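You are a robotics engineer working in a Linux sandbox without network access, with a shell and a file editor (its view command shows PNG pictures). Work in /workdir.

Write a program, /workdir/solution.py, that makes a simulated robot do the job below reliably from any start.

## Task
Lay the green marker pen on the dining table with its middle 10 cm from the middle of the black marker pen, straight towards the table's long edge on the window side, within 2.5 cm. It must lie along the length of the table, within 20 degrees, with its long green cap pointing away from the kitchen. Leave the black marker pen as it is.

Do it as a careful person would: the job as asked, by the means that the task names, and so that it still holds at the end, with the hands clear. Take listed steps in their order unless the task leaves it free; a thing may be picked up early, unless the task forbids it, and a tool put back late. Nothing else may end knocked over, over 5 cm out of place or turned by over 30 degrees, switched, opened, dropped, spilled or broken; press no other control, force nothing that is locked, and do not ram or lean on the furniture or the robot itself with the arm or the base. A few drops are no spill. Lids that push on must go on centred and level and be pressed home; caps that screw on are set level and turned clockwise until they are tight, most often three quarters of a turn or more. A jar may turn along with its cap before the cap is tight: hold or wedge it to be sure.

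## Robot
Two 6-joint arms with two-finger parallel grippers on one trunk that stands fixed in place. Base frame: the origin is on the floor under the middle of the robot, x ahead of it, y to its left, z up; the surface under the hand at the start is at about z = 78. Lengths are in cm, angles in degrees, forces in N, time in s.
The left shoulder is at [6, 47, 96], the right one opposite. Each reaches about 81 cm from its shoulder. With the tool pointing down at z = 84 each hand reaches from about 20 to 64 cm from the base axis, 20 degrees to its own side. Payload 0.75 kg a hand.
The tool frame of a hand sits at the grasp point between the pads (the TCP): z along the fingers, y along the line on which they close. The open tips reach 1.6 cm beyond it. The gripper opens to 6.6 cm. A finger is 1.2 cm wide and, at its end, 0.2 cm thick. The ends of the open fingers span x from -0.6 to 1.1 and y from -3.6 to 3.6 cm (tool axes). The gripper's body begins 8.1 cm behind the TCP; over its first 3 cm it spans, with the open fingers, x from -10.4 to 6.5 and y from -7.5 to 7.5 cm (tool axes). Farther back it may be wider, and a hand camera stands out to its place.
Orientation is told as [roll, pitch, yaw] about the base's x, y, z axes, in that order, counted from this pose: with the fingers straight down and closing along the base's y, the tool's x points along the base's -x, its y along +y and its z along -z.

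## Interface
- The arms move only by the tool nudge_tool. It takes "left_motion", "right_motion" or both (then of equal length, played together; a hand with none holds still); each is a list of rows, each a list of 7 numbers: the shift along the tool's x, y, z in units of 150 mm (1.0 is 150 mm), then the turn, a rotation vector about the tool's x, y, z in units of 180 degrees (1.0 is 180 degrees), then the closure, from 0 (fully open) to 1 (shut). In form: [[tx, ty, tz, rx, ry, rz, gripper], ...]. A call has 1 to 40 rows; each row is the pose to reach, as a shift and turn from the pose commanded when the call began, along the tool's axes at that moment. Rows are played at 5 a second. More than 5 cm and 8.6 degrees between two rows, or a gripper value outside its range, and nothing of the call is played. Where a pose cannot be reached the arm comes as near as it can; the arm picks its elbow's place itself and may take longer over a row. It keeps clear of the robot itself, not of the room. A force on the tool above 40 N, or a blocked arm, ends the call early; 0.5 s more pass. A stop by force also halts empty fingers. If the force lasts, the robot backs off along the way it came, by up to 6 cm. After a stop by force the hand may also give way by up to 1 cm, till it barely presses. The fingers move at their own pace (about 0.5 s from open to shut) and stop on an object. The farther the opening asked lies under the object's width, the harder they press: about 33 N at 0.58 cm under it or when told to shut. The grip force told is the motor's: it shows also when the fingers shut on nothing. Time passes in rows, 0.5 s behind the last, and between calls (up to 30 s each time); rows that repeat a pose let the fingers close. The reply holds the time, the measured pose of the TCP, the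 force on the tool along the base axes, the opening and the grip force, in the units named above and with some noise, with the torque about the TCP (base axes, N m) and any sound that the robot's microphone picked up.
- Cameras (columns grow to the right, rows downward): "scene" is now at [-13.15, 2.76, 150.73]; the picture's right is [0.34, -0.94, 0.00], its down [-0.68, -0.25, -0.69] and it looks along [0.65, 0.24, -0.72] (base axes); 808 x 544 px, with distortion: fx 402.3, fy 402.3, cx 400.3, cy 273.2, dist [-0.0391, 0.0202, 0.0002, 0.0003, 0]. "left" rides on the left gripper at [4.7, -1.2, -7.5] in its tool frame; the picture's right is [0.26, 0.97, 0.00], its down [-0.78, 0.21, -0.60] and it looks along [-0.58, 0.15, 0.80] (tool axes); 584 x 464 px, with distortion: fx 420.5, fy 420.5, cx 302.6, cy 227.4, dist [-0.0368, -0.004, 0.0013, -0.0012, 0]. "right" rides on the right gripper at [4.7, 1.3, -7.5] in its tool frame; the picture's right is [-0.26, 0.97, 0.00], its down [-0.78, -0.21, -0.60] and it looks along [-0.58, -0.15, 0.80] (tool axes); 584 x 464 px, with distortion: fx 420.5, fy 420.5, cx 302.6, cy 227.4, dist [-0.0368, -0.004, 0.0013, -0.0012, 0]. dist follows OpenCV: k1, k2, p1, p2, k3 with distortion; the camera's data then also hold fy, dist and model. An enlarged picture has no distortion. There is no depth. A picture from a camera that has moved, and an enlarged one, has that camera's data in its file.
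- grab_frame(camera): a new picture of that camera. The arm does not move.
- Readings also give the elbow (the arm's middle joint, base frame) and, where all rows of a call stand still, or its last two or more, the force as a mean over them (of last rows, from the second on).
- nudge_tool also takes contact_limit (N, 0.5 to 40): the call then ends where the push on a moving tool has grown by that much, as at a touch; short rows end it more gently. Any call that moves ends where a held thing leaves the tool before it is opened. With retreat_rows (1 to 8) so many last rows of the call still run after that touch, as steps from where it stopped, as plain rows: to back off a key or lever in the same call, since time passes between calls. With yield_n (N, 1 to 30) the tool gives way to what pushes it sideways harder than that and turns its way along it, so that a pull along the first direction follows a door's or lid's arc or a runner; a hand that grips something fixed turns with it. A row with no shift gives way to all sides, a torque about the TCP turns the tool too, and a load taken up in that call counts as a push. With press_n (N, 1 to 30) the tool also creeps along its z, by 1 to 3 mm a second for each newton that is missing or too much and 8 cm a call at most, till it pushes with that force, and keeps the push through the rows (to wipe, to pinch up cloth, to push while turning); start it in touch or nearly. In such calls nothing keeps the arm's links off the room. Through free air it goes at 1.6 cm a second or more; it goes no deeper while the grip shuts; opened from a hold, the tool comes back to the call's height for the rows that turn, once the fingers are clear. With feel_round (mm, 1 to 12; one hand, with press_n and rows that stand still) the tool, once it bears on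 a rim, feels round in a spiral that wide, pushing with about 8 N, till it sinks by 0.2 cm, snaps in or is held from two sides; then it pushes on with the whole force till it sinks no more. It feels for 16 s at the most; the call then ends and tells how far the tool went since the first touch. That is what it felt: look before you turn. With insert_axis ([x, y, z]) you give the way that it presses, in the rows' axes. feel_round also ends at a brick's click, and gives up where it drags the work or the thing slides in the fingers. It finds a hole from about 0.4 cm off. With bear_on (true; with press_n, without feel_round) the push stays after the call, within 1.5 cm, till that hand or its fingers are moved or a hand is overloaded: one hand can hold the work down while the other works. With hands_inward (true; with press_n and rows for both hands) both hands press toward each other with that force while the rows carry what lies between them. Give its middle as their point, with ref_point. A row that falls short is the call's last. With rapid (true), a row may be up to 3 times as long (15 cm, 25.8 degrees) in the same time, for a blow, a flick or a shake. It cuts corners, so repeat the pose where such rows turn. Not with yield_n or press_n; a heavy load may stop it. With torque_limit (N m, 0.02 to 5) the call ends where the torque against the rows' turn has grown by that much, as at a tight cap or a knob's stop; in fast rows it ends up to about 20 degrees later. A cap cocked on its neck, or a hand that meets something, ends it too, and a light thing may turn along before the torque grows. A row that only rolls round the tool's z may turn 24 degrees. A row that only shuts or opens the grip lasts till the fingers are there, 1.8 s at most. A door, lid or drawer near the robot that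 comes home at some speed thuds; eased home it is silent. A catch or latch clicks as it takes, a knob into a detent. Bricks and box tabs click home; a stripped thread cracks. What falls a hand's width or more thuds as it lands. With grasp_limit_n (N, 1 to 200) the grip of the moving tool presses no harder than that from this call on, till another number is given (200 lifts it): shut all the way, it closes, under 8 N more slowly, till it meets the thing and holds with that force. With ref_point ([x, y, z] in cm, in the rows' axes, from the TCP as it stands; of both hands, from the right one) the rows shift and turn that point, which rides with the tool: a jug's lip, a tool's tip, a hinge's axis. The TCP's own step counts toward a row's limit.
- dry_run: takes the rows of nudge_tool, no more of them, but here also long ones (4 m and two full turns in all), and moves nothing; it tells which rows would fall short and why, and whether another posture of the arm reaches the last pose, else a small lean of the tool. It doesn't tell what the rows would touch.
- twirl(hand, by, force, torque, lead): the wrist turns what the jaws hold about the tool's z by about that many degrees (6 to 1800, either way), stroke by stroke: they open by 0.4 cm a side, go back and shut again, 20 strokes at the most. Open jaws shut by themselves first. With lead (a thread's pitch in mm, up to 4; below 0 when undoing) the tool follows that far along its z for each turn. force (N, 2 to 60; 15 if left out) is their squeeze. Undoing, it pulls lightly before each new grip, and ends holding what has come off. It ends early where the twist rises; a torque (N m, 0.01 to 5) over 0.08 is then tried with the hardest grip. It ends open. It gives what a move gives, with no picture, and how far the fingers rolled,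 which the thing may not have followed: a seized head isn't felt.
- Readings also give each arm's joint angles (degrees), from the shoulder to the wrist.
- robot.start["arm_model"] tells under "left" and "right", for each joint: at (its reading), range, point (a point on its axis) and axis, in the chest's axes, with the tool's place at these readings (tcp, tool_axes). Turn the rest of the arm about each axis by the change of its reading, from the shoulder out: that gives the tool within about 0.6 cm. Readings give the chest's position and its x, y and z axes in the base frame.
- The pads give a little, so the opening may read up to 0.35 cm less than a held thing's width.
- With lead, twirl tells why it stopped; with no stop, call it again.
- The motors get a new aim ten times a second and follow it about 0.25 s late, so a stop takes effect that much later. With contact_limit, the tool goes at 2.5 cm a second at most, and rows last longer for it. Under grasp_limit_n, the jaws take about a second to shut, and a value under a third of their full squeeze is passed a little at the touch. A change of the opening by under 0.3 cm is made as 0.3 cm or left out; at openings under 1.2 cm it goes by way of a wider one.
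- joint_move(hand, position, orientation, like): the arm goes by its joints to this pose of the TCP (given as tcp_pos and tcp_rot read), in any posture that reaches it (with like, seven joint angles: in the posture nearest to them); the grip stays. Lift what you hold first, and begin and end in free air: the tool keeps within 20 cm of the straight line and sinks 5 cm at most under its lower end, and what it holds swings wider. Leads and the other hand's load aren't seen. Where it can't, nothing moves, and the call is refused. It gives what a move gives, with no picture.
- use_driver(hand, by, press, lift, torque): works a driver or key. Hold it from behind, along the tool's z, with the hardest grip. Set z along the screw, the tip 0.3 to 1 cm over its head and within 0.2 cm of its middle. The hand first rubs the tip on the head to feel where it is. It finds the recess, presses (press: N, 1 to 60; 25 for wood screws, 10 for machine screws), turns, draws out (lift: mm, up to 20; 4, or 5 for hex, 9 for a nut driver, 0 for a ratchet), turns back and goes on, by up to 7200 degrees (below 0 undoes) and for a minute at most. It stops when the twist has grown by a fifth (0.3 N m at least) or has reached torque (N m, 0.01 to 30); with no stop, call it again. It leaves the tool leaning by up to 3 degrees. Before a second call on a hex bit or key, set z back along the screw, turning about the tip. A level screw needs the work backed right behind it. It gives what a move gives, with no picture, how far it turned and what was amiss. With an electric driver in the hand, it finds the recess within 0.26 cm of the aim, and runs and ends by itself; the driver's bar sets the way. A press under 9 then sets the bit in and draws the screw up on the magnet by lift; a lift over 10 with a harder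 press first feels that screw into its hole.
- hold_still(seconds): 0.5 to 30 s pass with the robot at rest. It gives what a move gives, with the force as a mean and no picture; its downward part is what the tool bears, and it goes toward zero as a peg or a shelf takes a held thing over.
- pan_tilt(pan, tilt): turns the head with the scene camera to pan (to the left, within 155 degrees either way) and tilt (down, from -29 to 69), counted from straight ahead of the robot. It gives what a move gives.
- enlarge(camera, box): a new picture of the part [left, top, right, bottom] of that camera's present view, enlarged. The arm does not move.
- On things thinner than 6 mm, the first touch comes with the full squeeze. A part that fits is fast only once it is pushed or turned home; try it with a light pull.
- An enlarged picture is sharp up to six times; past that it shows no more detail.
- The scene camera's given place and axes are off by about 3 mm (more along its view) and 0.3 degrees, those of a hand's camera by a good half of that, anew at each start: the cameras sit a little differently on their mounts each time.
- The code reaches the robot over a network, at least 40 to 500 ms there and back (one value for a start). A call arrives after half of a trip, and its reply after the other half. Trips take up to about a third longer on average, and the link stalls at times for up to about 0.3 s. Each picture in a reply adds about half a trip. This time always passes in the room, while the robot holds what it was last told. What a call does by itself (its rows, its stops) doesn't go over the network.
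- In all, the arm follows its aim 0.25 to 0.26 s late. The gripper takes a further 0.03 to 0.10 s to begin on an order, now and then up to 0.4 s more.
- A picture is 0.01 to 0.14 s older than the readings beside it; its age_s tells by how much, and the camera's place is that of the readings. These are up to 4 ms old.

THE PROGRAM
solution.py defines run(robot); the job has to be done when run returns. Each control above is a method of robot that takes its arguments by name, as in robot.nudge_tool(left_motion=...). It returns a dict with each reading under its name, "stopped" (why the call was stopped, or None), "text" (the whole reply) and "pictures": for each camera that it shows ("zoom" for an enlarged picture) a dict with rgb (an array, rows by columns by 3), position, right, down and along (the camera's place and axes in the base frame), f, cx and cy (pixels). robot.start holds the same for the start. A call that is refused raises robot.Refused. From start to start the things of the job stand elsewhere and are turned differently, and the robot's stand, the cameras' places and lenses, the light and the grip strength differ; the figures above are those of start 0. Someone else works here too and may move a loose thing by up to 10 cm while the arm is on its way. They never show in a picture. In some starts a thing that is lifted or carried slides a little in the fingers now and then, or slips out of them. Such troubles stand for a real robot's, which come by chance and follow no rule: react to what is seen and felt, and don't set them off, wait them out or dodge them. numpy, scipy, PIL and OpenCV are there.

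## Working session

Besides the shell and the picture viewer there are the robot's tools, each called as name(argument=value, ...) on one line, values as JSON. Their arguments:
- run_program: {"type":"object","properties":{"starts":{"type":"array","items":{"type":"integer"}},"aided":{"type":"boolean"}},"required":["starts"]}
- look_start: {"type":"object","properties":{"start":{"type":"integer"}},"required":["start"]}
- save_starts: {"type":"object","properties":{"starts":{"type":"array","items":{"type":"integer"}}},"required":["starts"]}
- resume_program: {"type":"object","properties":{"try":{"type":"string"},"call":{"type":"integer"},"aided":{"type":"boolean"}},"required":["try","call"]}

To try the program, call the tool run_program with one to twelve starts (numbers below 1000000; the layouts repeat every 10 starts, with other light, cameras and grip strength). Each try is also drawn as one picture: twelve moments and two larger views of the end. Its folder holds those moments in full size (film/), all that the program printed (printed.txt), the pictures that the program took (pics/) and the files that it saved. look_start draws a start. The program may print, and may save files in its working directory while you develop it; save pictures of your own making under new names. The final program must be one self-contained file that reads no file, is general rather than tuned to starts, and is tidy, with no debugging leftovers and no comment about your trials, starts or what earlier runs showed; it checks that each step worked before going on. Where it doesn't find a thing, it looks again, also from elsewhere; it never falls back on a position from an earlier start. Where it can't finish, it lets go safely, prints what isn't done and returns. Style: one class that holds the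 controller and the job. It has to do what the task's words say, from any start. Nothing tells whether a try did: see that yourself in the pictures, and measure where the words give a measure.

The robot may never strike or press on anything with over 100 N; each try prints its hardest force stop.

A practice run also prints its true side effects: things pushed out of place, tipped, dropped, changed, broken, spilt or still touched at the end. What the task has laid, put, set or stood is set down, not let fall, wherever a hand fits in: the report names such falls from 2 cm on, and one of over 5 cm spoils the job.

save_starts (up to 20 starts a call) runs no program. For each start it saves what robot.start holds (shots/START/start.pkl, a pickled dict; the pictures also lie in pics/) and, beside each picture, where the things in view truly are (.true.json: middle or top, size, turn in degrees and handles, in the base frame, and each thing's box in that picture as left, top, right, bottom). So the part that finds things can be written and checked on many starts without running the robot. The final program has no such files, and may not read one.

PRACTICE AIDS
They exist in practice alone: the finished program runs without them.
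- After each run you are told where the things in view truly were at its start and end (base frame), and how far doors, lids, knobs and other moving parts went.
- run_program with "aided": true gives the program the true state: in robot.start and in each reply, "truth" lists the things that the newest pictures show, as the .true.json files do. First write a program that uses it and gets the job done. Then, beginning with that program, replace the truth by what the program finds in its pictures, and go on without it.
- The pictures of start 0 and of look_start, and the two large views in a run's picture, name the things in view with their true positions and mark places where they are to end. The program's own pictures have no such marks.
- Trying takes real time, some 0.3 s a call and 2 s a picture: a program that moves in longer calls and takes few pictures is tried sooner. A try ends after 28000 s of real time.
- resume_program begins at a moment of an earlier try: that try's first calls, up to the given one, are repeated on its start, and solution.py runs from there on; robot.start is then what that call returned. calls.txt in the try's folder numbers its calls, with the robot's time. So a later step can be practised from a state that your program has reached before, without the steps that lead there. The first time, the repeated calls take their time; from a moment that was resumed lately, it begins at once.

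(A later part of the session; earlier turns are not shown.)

run_program(starts=[100,101,102,103,104,105,106,107,108,109,114,115])

```text
start 100: the program ran to its end; ended at 137 s after 87 calls; force stops 0; side effects: none; picture: runs/013_start100/film.png
truly, at the start (base frame, cm): marker pen middle [44.3, 6.4, 78.9], turned 130.0 degrees
truly, at the end (base frame, cm): marker pen middle [72.1, -18.5, 78.8], turned -179.0 degrees
Done: the green pen lies 0.8 cm and 1 degrees from its goal.

start 101: the program ran to its end; ended at 52 s after 42 calls; force stops 0; side effects: none; picture: runs/013_start101/film.png
truly, at the start (base frame, cm): marker pen middle [51.6, 6.1, 78.9], turned 130.0 degrees; marker pen middle [56.2, -9.1, 78.9], turned -180.0 degrees
truly, at the end (base frame, cm): marker pen middle [56.3, 0.3, 78.9], turned -179.0 degrees
Done: the green pen lies 0.6 cm and 1 degrees from its goal.

start 102: the program ran to its end; ended at 57 s after 45 calls; force stops 0; side effects: none; picture: runs/013_start102/film.png
truly, at the start (base frame, cm): marker pen middle [45.1, -10.1, 78.9], turned 130.0 degrees; marker pen middle [49.1, -32.5, 78.9], turned -180.0 degrees
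truly, at the end (base frame, cm): marker pen middle [49.2, -22.4, 78.9], turned 180.0 degrees; marker pen middle [49.1, -32.5, 78.9], turned -180.0 degrees; potted fern middle [23.2, 78.6, 115.0], turned 90.0 degrees
Done: the green pen lies 0.1 cm and 2 degrees from its goal.

start 103: the program ran to its end; ended at 115 s after 104 calls; force stops 0; side effects: none; picture: runs/013_start103/film.png
truly, at the start (base frame, cm): marker pen middle [55.1, 2.6, 78.9], turned 130.0 degrees; marker pen middle [57.5, -22.6, 78.9], turned -180.0 degrees
truly, at the end (base frame, cm): marker pen middle [57.8, -12.1, 78.8], turned -179.0 degrees; potted fern middle [23.2, 78.6, 115.0], turned 90.0 degrees; marker pen middle [57.5, -22.6, 78.9], turned -180.0 degrees
Done: the green pen lies 0.8 cm and 1 degrees from its goal.

start 104: the program ran to its end; ended at 65 s after 51 calls; force stops 0; side effects: none; picture: runs/013_start104/film.png
truly, at the start (base frame, cm): marker pen middle [47.6, 5.2, 78.9], turned 130.0 degrees
truly, at the end (base frame, cm): marker pen middle [71.9, 11.2, 78.9], turned 177.0 degrees
Done: the green pen lies 0.6 cm and 4 degrees from its goal.

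start 105: the program ran to its end; ended at 102 s after 82 calls; force stops 0; side effects: none; picture: runs/013_start105/film.png
truly, at the start (base frame, cm): marker pen middle [58.0, 19.2, 78.9], turned 130.0 degrees; marker pen middle [65.8, -21.0, 78.9], turned -180.0 degrees
truly, at the end (base frame, cm): marker pen middle [66.5, -11.1, 78.9], turned 180.0 degrees
Done: the green pen lies 0.6 cm and 0 degrees from its goal.

start 106: the program ran to its end; ended at 58 s after 45 calls; force stops 0; side effects: none; picture: runs/013_start106/film.png
truly, at the start (base frame, cm): marker pen middle [45.2, -1.0, 78.9], turned 130.0 degrees; marker pen middle [56.3, -35.6, 78.9], turned -180.0 degrees
truly, at the end (base frame, cm): marker pen middle [56.2, -25.4, 78.9], turned -179.0 degrees; marker pen middle [56.3, -35.6, 78.9], turned -180.0 degrees
Done: the green pen lies 0.2 cm and 0 degrees from its goal.

start 107: the program ran to its end; ended at 97 s after 83 calls; force stops 0; side effects: none; picture: runs/013_start107/film.png
truly, at the start (base frame, cm): marker pen middle [51.2, -2.6, 78.9], turned 130.0 degrees; marker pen middle [64.8, -24.0, 78.9], turned -180.0 degrees
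truly, at the end (base frame, cm): marker pen middle [64.8, -13.6, 78.9], turned 179.0 degrees
Done: the green pen lies 0.4 cm and 2 degrees from its goal.

start 108: the program ran to its end; ended at 119 s after 88 calls; force stops 0; side effects: none; picture: runs/013_start108/film.png
truly, at the start (base frame, cm): marker pen middle [51.0, 0.2, 78.9], turned 130.0 degrees; marker pen middle [69.2, -24.6, 78.9], turned -180.0 degrees
truly, at the end (base frame, cm): marker pen middle [69.7, -14.5, 78.9], turned -180.0 degrees; dining table top top [116.0, -7.5, 78.0], turned 90.0 degrees
Done: the green pen lies 0.5 cm and 0 degrees from its goal.

start 109: the program ran to its end; ended at 150 s after 88 calls; force stops 0; side effects: none; picture: runs/013_start109/film.png
truly, at the start (base frame, cm): marker pen middle [51.1, 5.7, 78.9], turned 130.0 degrees; marker pen middle [62.0, -28.1, 78.9], turned -180.0 degrees
truly, at the end (base frame, cm): marker pen middle [62.4, -18.0, 79.0], turned 179.0 degrees; marker pen middle [62.0, -28.1, 78.9], turned -180.0 degrees
Done: the green pen lies 0.5 cm and 1 degrees from its goal.

start 114: the program ran to its end; ended at 61 s after 45 calls; force stops 0; side effects: none; picture: runs/013_start114/film.png
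truly, at the start (base frame, cm): marker pen middle [47.6, 5.2, 78.9], turned 130.0 degrees; marker pen middle [72.4, 1.1, 78.9], turned -180.0 degrees
truly, at the end (base frame, cm): marker pen middle [72.2, 11.1, 78.9], turned 172.0 degrees
Done: the green pen lies 0.2 cm and 8 degrees from its goal.

start 115: the program ran to its end; ended at 163 s after 105 calls; force stops 0; side effects: none; picture: runs/013_start115/film.png
truly, at the start (base frame, cm): marker pen middle [58.0, 19.2, 78.9], turned 130.0 degrees; marker pen middle [65.8, -21.0, 78.9], turned -180.0 degrees
truly, at the end (base frame, cm): marker pen middle [65.9, -11.5, 79.0], turned -179.0 degrees
The green pen slipped out; looking for it, to set it down properly.
Done: the green pen lies 0.4 cm and 1 degrees from its goal.
```

View /workdir/runs/013_start115/film.png

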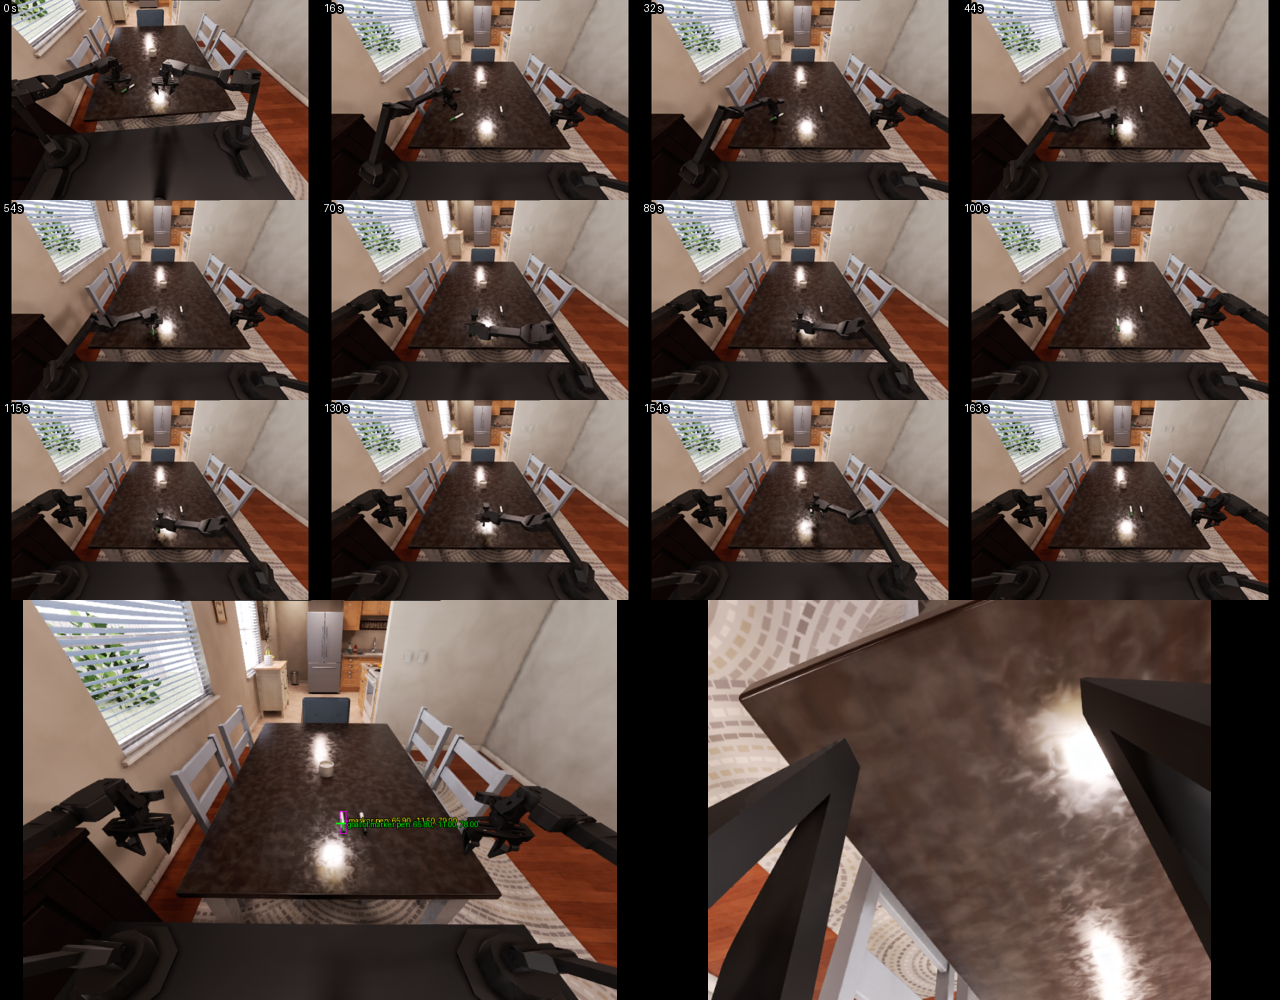

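run_program(starts=[2310,4571,9082,13453,20774,31895,47006,58217,66428,79539,123454,654320])

```text
start 2310: the program ran to its end; ended at 113 s after 86 calls; force stops 0; side effects: none; picture: runs/014_start2310/film.png
truly, at the start (base frame, cm): marker pen middle [44.3, 6.4, 78.9], turned 130.0 degrees
truly, at the end (base frame, cm): marker pen middle [71.9, -18.9, 78.9], turned 180.0 degrees; potted fern middle [23.2, 83.6, 115.0], turned 90.0 degrees
Done: the green pen lies 0.5 cm and 1 degrees from its goal.

start 4571: the program ran to its end; ended at 75 s after 45 calls; force stops 0; side effects: none; picture: runs/014_start4571/film.png
truly, at the start (base frame, cm): marker pen middle [51.6, 6.1, 78.9], turned 130.0 degrees; marker pen middle [56.2, -9.1, 78.9], turned -180.0 degrees
truly, at the end (base frame, cm): marker pen middle [55.9, 0.3, 78.9], turned -178.0 degrees
Done: the green pen lies 0.7 cm and 2 degrees from its goal.

start 9082: the program ran to its end; ended at 89 s after 72 calls; force stops 0; side effects: none; picture: runs/014_start9082/film.png
truly, at the start (base frame, cm): marker pen middle [45.1, -10.1, 78.9], turned 130.0 degrees; marker pen middle [49.1, -32.5, 78.9], turned -180.0 degrees; potted fern middle [23.2, 78.6, 115.0], turned 90.0 degrees
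truly, at the end (base frame, cm): marker pen middle [49.3, -22.6, 79.0], turned 180.0 degrees; marker pen middle [49.1, -32.5, 78.9], turned -180.0 degrees; potted fern middle [23.2, 78.6, 115.0], turned 90.0 degrees
The green pen slipped out; looking for it, to set it down properly.
Done: the green pen lies 0.3 cm and 0 degrees from its goal.

start 13453: the program ran to its end; ended at 124 s after 93 calls; force stops 0; side effects: none; picture: runs/014_start13453/film.png
truly, at the start (base frame, cm): marker pen middle [55.1, 2.6, 78.9], turned 130.0 degrees; marker pen middle [57.5, -22.6, 78.9], turned -180.0 degrees
truly, at the end (base frame, cm): marker pen middle [57.4, -12.0, 78.9], turned 179.0 degrees; potted fern middle [23.1, 78.6, 115.0], turned 90.0 degrees; marker pen middle [57.5, -22.6, 78.9], turned -180.0 degrees
Done: the green pen lies 0.6 cm and 1 degrees from its goal.

start 20774: the program ran to its end; ended at 57 s after 46 calls; force stops 0; side effects: none; picture: runs/014_start20774/film.png
truly, at the start (base frame, cm): marker pen middle [47.6, 5.2, 78.9], turned 130.0 degrees; marker pen middle [72.4, 1.1, 78.9], turned -180.0 degrees
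truly, at the end (base frame, cm): marker pen middle [72.8, 10.6, 78.9], turned 172.0 degrees
Done: the green pen lies 0.6 cm and 8 degrees from its goal.

start 31895: the program ran to its end; ended at 126 s after 90 calls; force stops 0; side effects: none; picture: runs/014_start31895/film.png
truly, at the start (base frame, cm): marker pen middle [58.0, 19.2, 78.9], turned 130.0 degrees; marker pen middle [65.8, -21.0, 78.9], turned -180.0 degrees
truly, at the end (base frame, cm): marker pen middle [66.3, -11.3, 78.9], turned 179.0 degrees
Done: the green pen lies 0.4 cm and 1 degrees from its goal.

start 47006: the program ran to its end; ended at 61 s after 45 calls; force stops 0; side effects: none; picture: runs/014_start47006/film.png
truly, at the start (base frame, cm): marker pen middle [45.2, -1.0, 78.9], turned 130.0 degrees; marker pen middle [56.3, -35.6, 78.9], turned -180.0 degrees
truly, at the end (base frame, cm): marker pen middle [56.6, -26.3, 78.9], turned -179.0 degrees; marker pen middle [56.3, -35.6, 78.9], turned -180.0 degrees; potted fern middle [23.2, 83.6, 115.0], turned 90.0 degrees
Done: the green pen lies 0.5 cm and 1 degrees from its goal.

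start 58217: the program ran to its end; ended at 112 s after 81 calls; force stops 0; side effects: none; picture: runs/014_start58217/film.png
truly, at the start (base frame, cm): marker pen middle [51.2, -2.6, 78.9], turned 130.0 degrees; marker pen middle [64.8, -24.0, 78.9], turned -180.0 degrees
truly, at the end (base frame, cm): marker pen middle [65.3, -14.0, 78.9], turned -176.0 degrees
Done: the green pen lies 0.5 cm and 4 degrees from its goal.

start 66428: the program ran to its end; ended at 142 s after 98 calls; force stops 0; side effects: none; picture: runs/014_start66428/film.png
truly, at the start (base frame, cm): marker pen middle [51.0, 0.2, 78.9], turned 130.0 degrees; marker pen middle [69.2, -24.6, 78.9], turned -180.0 degrees
truly, at the end (base frame, cm): marker pen middle [69.5, -14.4, 78.9], turned 180.0 degrees; dining table top top [116.0, -7.5, 78.0], turned 90.0 degrees
Done: the green pen lies 0.4 cm and 1 degrees from its goal.

start 79539: the program ran to its end; ended at 110 s after 96 calls; force stops 0; side effects: none; picture: runs/014_start79539/film.png
truly, at the start (base frame, cm): marker pen middle [51.1, 5.7, 78.9], turned 130.0 degrees; marker pen middle [62.0, -28.1, 78.9], turned -180.0 degrees
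truly, at the end (base frame, cm): marker pen middle [62.3, -17.8, 78.9], turned -180.0 degrees; marker pen middle [62.0, -28.1, 78.9], turned -180.0 degrees
Done: the green pen lies 0.3 cm and 0 degrees from its goal.

start 123454: the program ran to its end; ended at 195 s after 131 calls; force stops 0; side effects: none; picture: runs/014_start123454/film.png
truly, at the start (base frame, cm): marker pen middle [47.6, 5.2, 78.9], turned 130.0 degrees
truly, at the end (base frame, cm): marker pen middle [72.4, 10.9, 78.8], turned 177.0 degrees
The green pen slipped out; looking for it, to set it down properly.
The green pen slipped out; looking for it, to set it down properly.
Done: the green pen lies 0.1 cm and 4 degrees from its goal.

start 654320: the program ran to its end; ended at 102 s after 82 calls; force stops 0; side effects: none; picture: runs/014_start654320/film.png
truly, at the start (base frame, cm): marker pen middle [44.3, 6.4, 78.9], turned 130.0 degrees; marker pen middle [71.4, -29.1, 78.9], turned -180.0 degrees
truly, at the end (base frame, cm): marker pen middle [72.0, -19.0, 78.9], turned 180.0 degrees
Done: the green pen lies 0.6 cm and 1 degrees from its goal.
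```

run_program(starts=[700001,812342,333333,905554,271825,141426,173207,223608,264579,316220,577215,999998])

```text
start 700001: the program ran to its end; ended at 63 s after 44 calls; force stops 0; side effects: none; picture: runs/015_start700001/film.png
truly, at the start (base frame, cm): marker pen middle [51.6, 6.1, 78.9], turned 130.0 degrees; marker pen middle [56.2, -9.1, 78.9], turned -180.0 degrees
truly, at the end (base frame, cm): marker pen middle [56.5, 0.5, 78.9], turned -178.0 degrees
Done: the green pen lies 0.4 cm and 2 degrees from its goal.

start 812342: the program ran to its end; ended at 51 s after 46 calls; force stops 0; side effects: none; picture: runs/015_start812342/film.png
truly, at the start (base frame, cm): marker pen middle [45.1, -10.1, 78.9], turned 130.0 degrees; marker pen middle [49.1, -32.5, 78.9], turned -180.0 degrees
truly, at the end (base frame, cm): marker pen middle [49.2, -22.6, 78.9], turned -178.0 degrees; marker pen middle [49.1, -32.5, 78.9], turned -180.0 degrees; potted fern middle [23.2, 78.6, 115.0], turned 90.0 degrees
Done: the green pen lies 0.2 cm and 1 degrees from its goal.

start 333333: the program ran to its end; ended at 111 s after 102 calls; force stops 0; side effects: none; picture: runs/015_start333333/film.png
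truly, at the start (base frame, cm): marker pen middle [55.1, 2.6, 78.9], turned 130.0 degrees; marker pen middle [57.5, -22.6, 78.9], turned -180.0 degrees
truly, at the end (base frame, cm): marker pen middle [57.2, -11.7, 78.8], turned -180.0 degrees; marker pen middle [57.5, -22.6, 78.9], turned -180.0 degrees
Done: the green pen lies 0.8 cm and 0 degrees from its goal.

start 905554: the program ran to its end; ended at 113 s after 83 calls; force stops 0; side effects: none; picture: runs/015_start905554/film.png
truly, at the start (base frame, cm): marker pen middle [47.6, 5.2, 78.9], turned 130.0 degrees; marker pen middle [72.4, 1.1, 78.9], turned -180.0 degrees
truly, at the end (base frame, cm): marker pen middle [72.8, 10.9, 78.9], turned 177.0 degrees
Done: the green pen lies 0.4 cm and 4 degrees from its goal.

start 271825: the program ran to its end; ended at 100 s after 88 calls; force stops 0; side effects: none; picture: runs/015_start271825/film.png
truly, at the start (base frame, cm): marker pen middle [58.0, 19.2, 78.9], turned 130.0 degrees; marker pen middle [65.8, -21.0, 78.9], turned -180.0 degrees
truly, at the end (base frame, cm): marker pen middle [66.3, -11.1, 78.9], turned -180.0 degrees
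Done: the green pen lies 0.4 cm and 0 degrees from its goal.

start 141426: the program ran to its end; ended at 57 s after 45 calls; force stops 0; side effects: none; picture: runs/015_start141426/film.png
truly, at the start (base frame, cm): marker pen middle [45.2, -1.0, 78.9], turned 130.0 degrees; marker pen middle [56.3, -35.6, 78.9], turned -180.0 degrees
truly, at the end (base frame, cm): marker pen middle [56.5, -25.6, 78.9], turned 180.0 degrees; marker pen middle [56.3, -35.6, 78.9], turned -180.0 degrees; potted fern middle [23.2, 83.6, 115.0], turned 90.0 degrees
Done: the green pen lies 0.2 cm and 1 degrees from its goal.

start 173207: the program ran to its end; ended at 127 s after 105 calls; force stops 0; side effects: none; picture: runs/015_start173207/film.png
truly, at the start (base frame, cm): marker pen middle [51.2, -2.6, 78.9], turned 130.0 degrees; marker pen middle [64.8, -24.0, 78.9], turned -180.0 degrees
truly, at the end (base frame, cm): marker pen middle [65.0, -13.9, 79.0], turned -180.0 degrees
The green pen slipped out; looking for it, to set it down properly.
Done: the green pen lies 0.3 cm and 1 degrees from its goal.

start 223608: the program ran to its end; ended at 127 s after 96 calls; force stops 0; side effects: none; picture: runs/015_start223608/film.png
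truly, at the start (base frame, cm): marker pen middle [51.0, 0.2, 78.9], turned 130.0 degrees; marker pen middle [69.2, -24.6, 78.9], turned -180.0 degrees
truly, at the end (base frame, cm): marker pen middle [69.8, -15.0, 78.9], turned 179.0 degrees; dining table top top [116.0, -7.5, 78.0], turned 90.0 degrees
Done: the green pen lies 0.6 cm and 0 degrees from its goal.

start 264579: the program ran to its end; ended at 142 s after 93 calls; force stops 0; side effects: none; picture: runs/015_start264579/film.png
truly, at the start (base frame, cm): marker pen middle [51.1, 5.7, 78.9], turned 130.0 degrees; marker pen middle [62.0, -28.1, 78.9], turned -180.0 degrees
truly, at the end (base frame, cm): marker pen middle [62.4, -18.0, 79.0], turned 180.0 degrees; marker pen middle [62.0, -28.1, 78.9], turned -180.0 degrees
Done: the green pen lies 0.3 cm and 0 degrees from its goal.

start 316220: the program ran to its end; ended at 123 s after 85 calls; force stops 0; side effects: none; picture: runs/015_start316220/film.png
truly, at the start (base frame, cm): marker pen middle [44.3, 6.4, 78.9], turned 130.0 degrees; marker pen middle [71.4, -29.1, 78.9], turned -180.0 degrees
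truly, at the end (base frame, cm): marker pen middle [72.0, -19.2, 78.9], turned 180.0 degrees
Done: the green pen lies 0.6 cm and 1 degrees from its goal.

start 577215: the program ran to its end; ended at 122 s after 84 calls; force stops 0; side effects: none; picture: runs/015_start577215/film.png
truly, at the start (base frame, cm): marker pen middle [58.0, 19.2, 78.9], turned 130.0 degrees; marker pen middle [65.8, -21.0, 78.9], turned -180.0 degrees
truly, at the end (base frame, cm): marker pen middle [66.5, -10.9, 78.8], turned -180.0 degrees
Done: the green pen lies 0.7 cm and 0 degrees from its goal.

start 999998: the program ran to its end; ended at 195 s after 138 calls; force stops 0; side effects: none; picture: runs/015_start999998/film.png
truly, at the start (base frame, cm): marker pen middle [51.0, 0.2, 78.9], turned 130.0 degrees; marker pen middle [69.2, -24.6, 78.9], turned -180.0 degrees
truly, at the end (base frame, cm): marker pen middle [69.3, -15.1, 79.0], turned 180.0 degrees
The green pen slipped out; looking for it, to set it down properly.
The green pen slipped out; looking for it, to set it down properly.
Done: the green pen lies 0.3 cm and 0 degrees from its goal.
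```

```bash
cd /workdir && cmp main.py solution.py && grep -n -E "open\(|pickle|truth|start [0-9]" solution.py; python3 - <<'EOF'
import numpy as np
B=[(71.4,-29.1),(56.2,-9.1),(49.1,-32.5),(57.5,-22.6),(72.4,1.1),(65.8,-21),(56.3,-35.6),(64.8,-24),(69.2,-24.6),(62,-28.1)]
R={100:(72.1,-18.5,-179),101:(56.3,.3,-179),102:(49.2,-22.4,180),103:(57.8,-12.1,-179),104:(71.9,11.2,177),105:(66.5,-11.1,180),106:(56.2,-25.4,-179),107:(64.8,-13.6,179),108:(69.7,-14.5,180),109:(62.4,-18,179),114:(72.2,11.1,172),115:(65.9,-11.5,-179),
2310:(71.9,-18.9,180),4571:(55.9,.3,-178),9082:(49.3,-22.6,180),13453:(57.4,-12,179),20774:(72.8,10.6,172),31895:(66.3,-11.3,179),47006:(56.6,-26.3,-179),58217:(65.3,-14,-176),66428:(69.5,-14.4,180),79539:(62.3,-17.8,180),123454:(72.4,10.9,177),654320:(72,-19,180),
700001:(56.5,.5,-178),812342:(49.2,-22.6,-178),333333:(57.2,-11.7,180),905554:(72.8,10.9,177),271825:(66.3,-11.1,180),141426:(56.5,-25.6,180),173207:(65,-13.9,180),223608:(69.8,-15,179),264579:(62.4,-18,180),316220:(72,-19.2,180),577215:(66.5,-10.9,180),999998:(69.3,-15.1,180)}
e=np.array([(np.hypot(x-B[n%10][0],y-B[n%10][1]-10),180-abs(a)) for n,(x,y,a) in R.items()])
print(len(e),'max',e.max(0),'mean',e.mean(0))
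EOF
grep -c slipped runs/01[345]_*/printed.txt | grep -v ":0"
```

```text
36 max [0.9486833 8.       ] mean [0.4937864  1.27777778]
runs/013_start115/printed.txt:1
runs/014_start123454/printed.txt:2
runs/014_start9082/printed.txt:1
runs/015_start173207/printed.txt:1
runs/015_start999998/printed.txt:2
```

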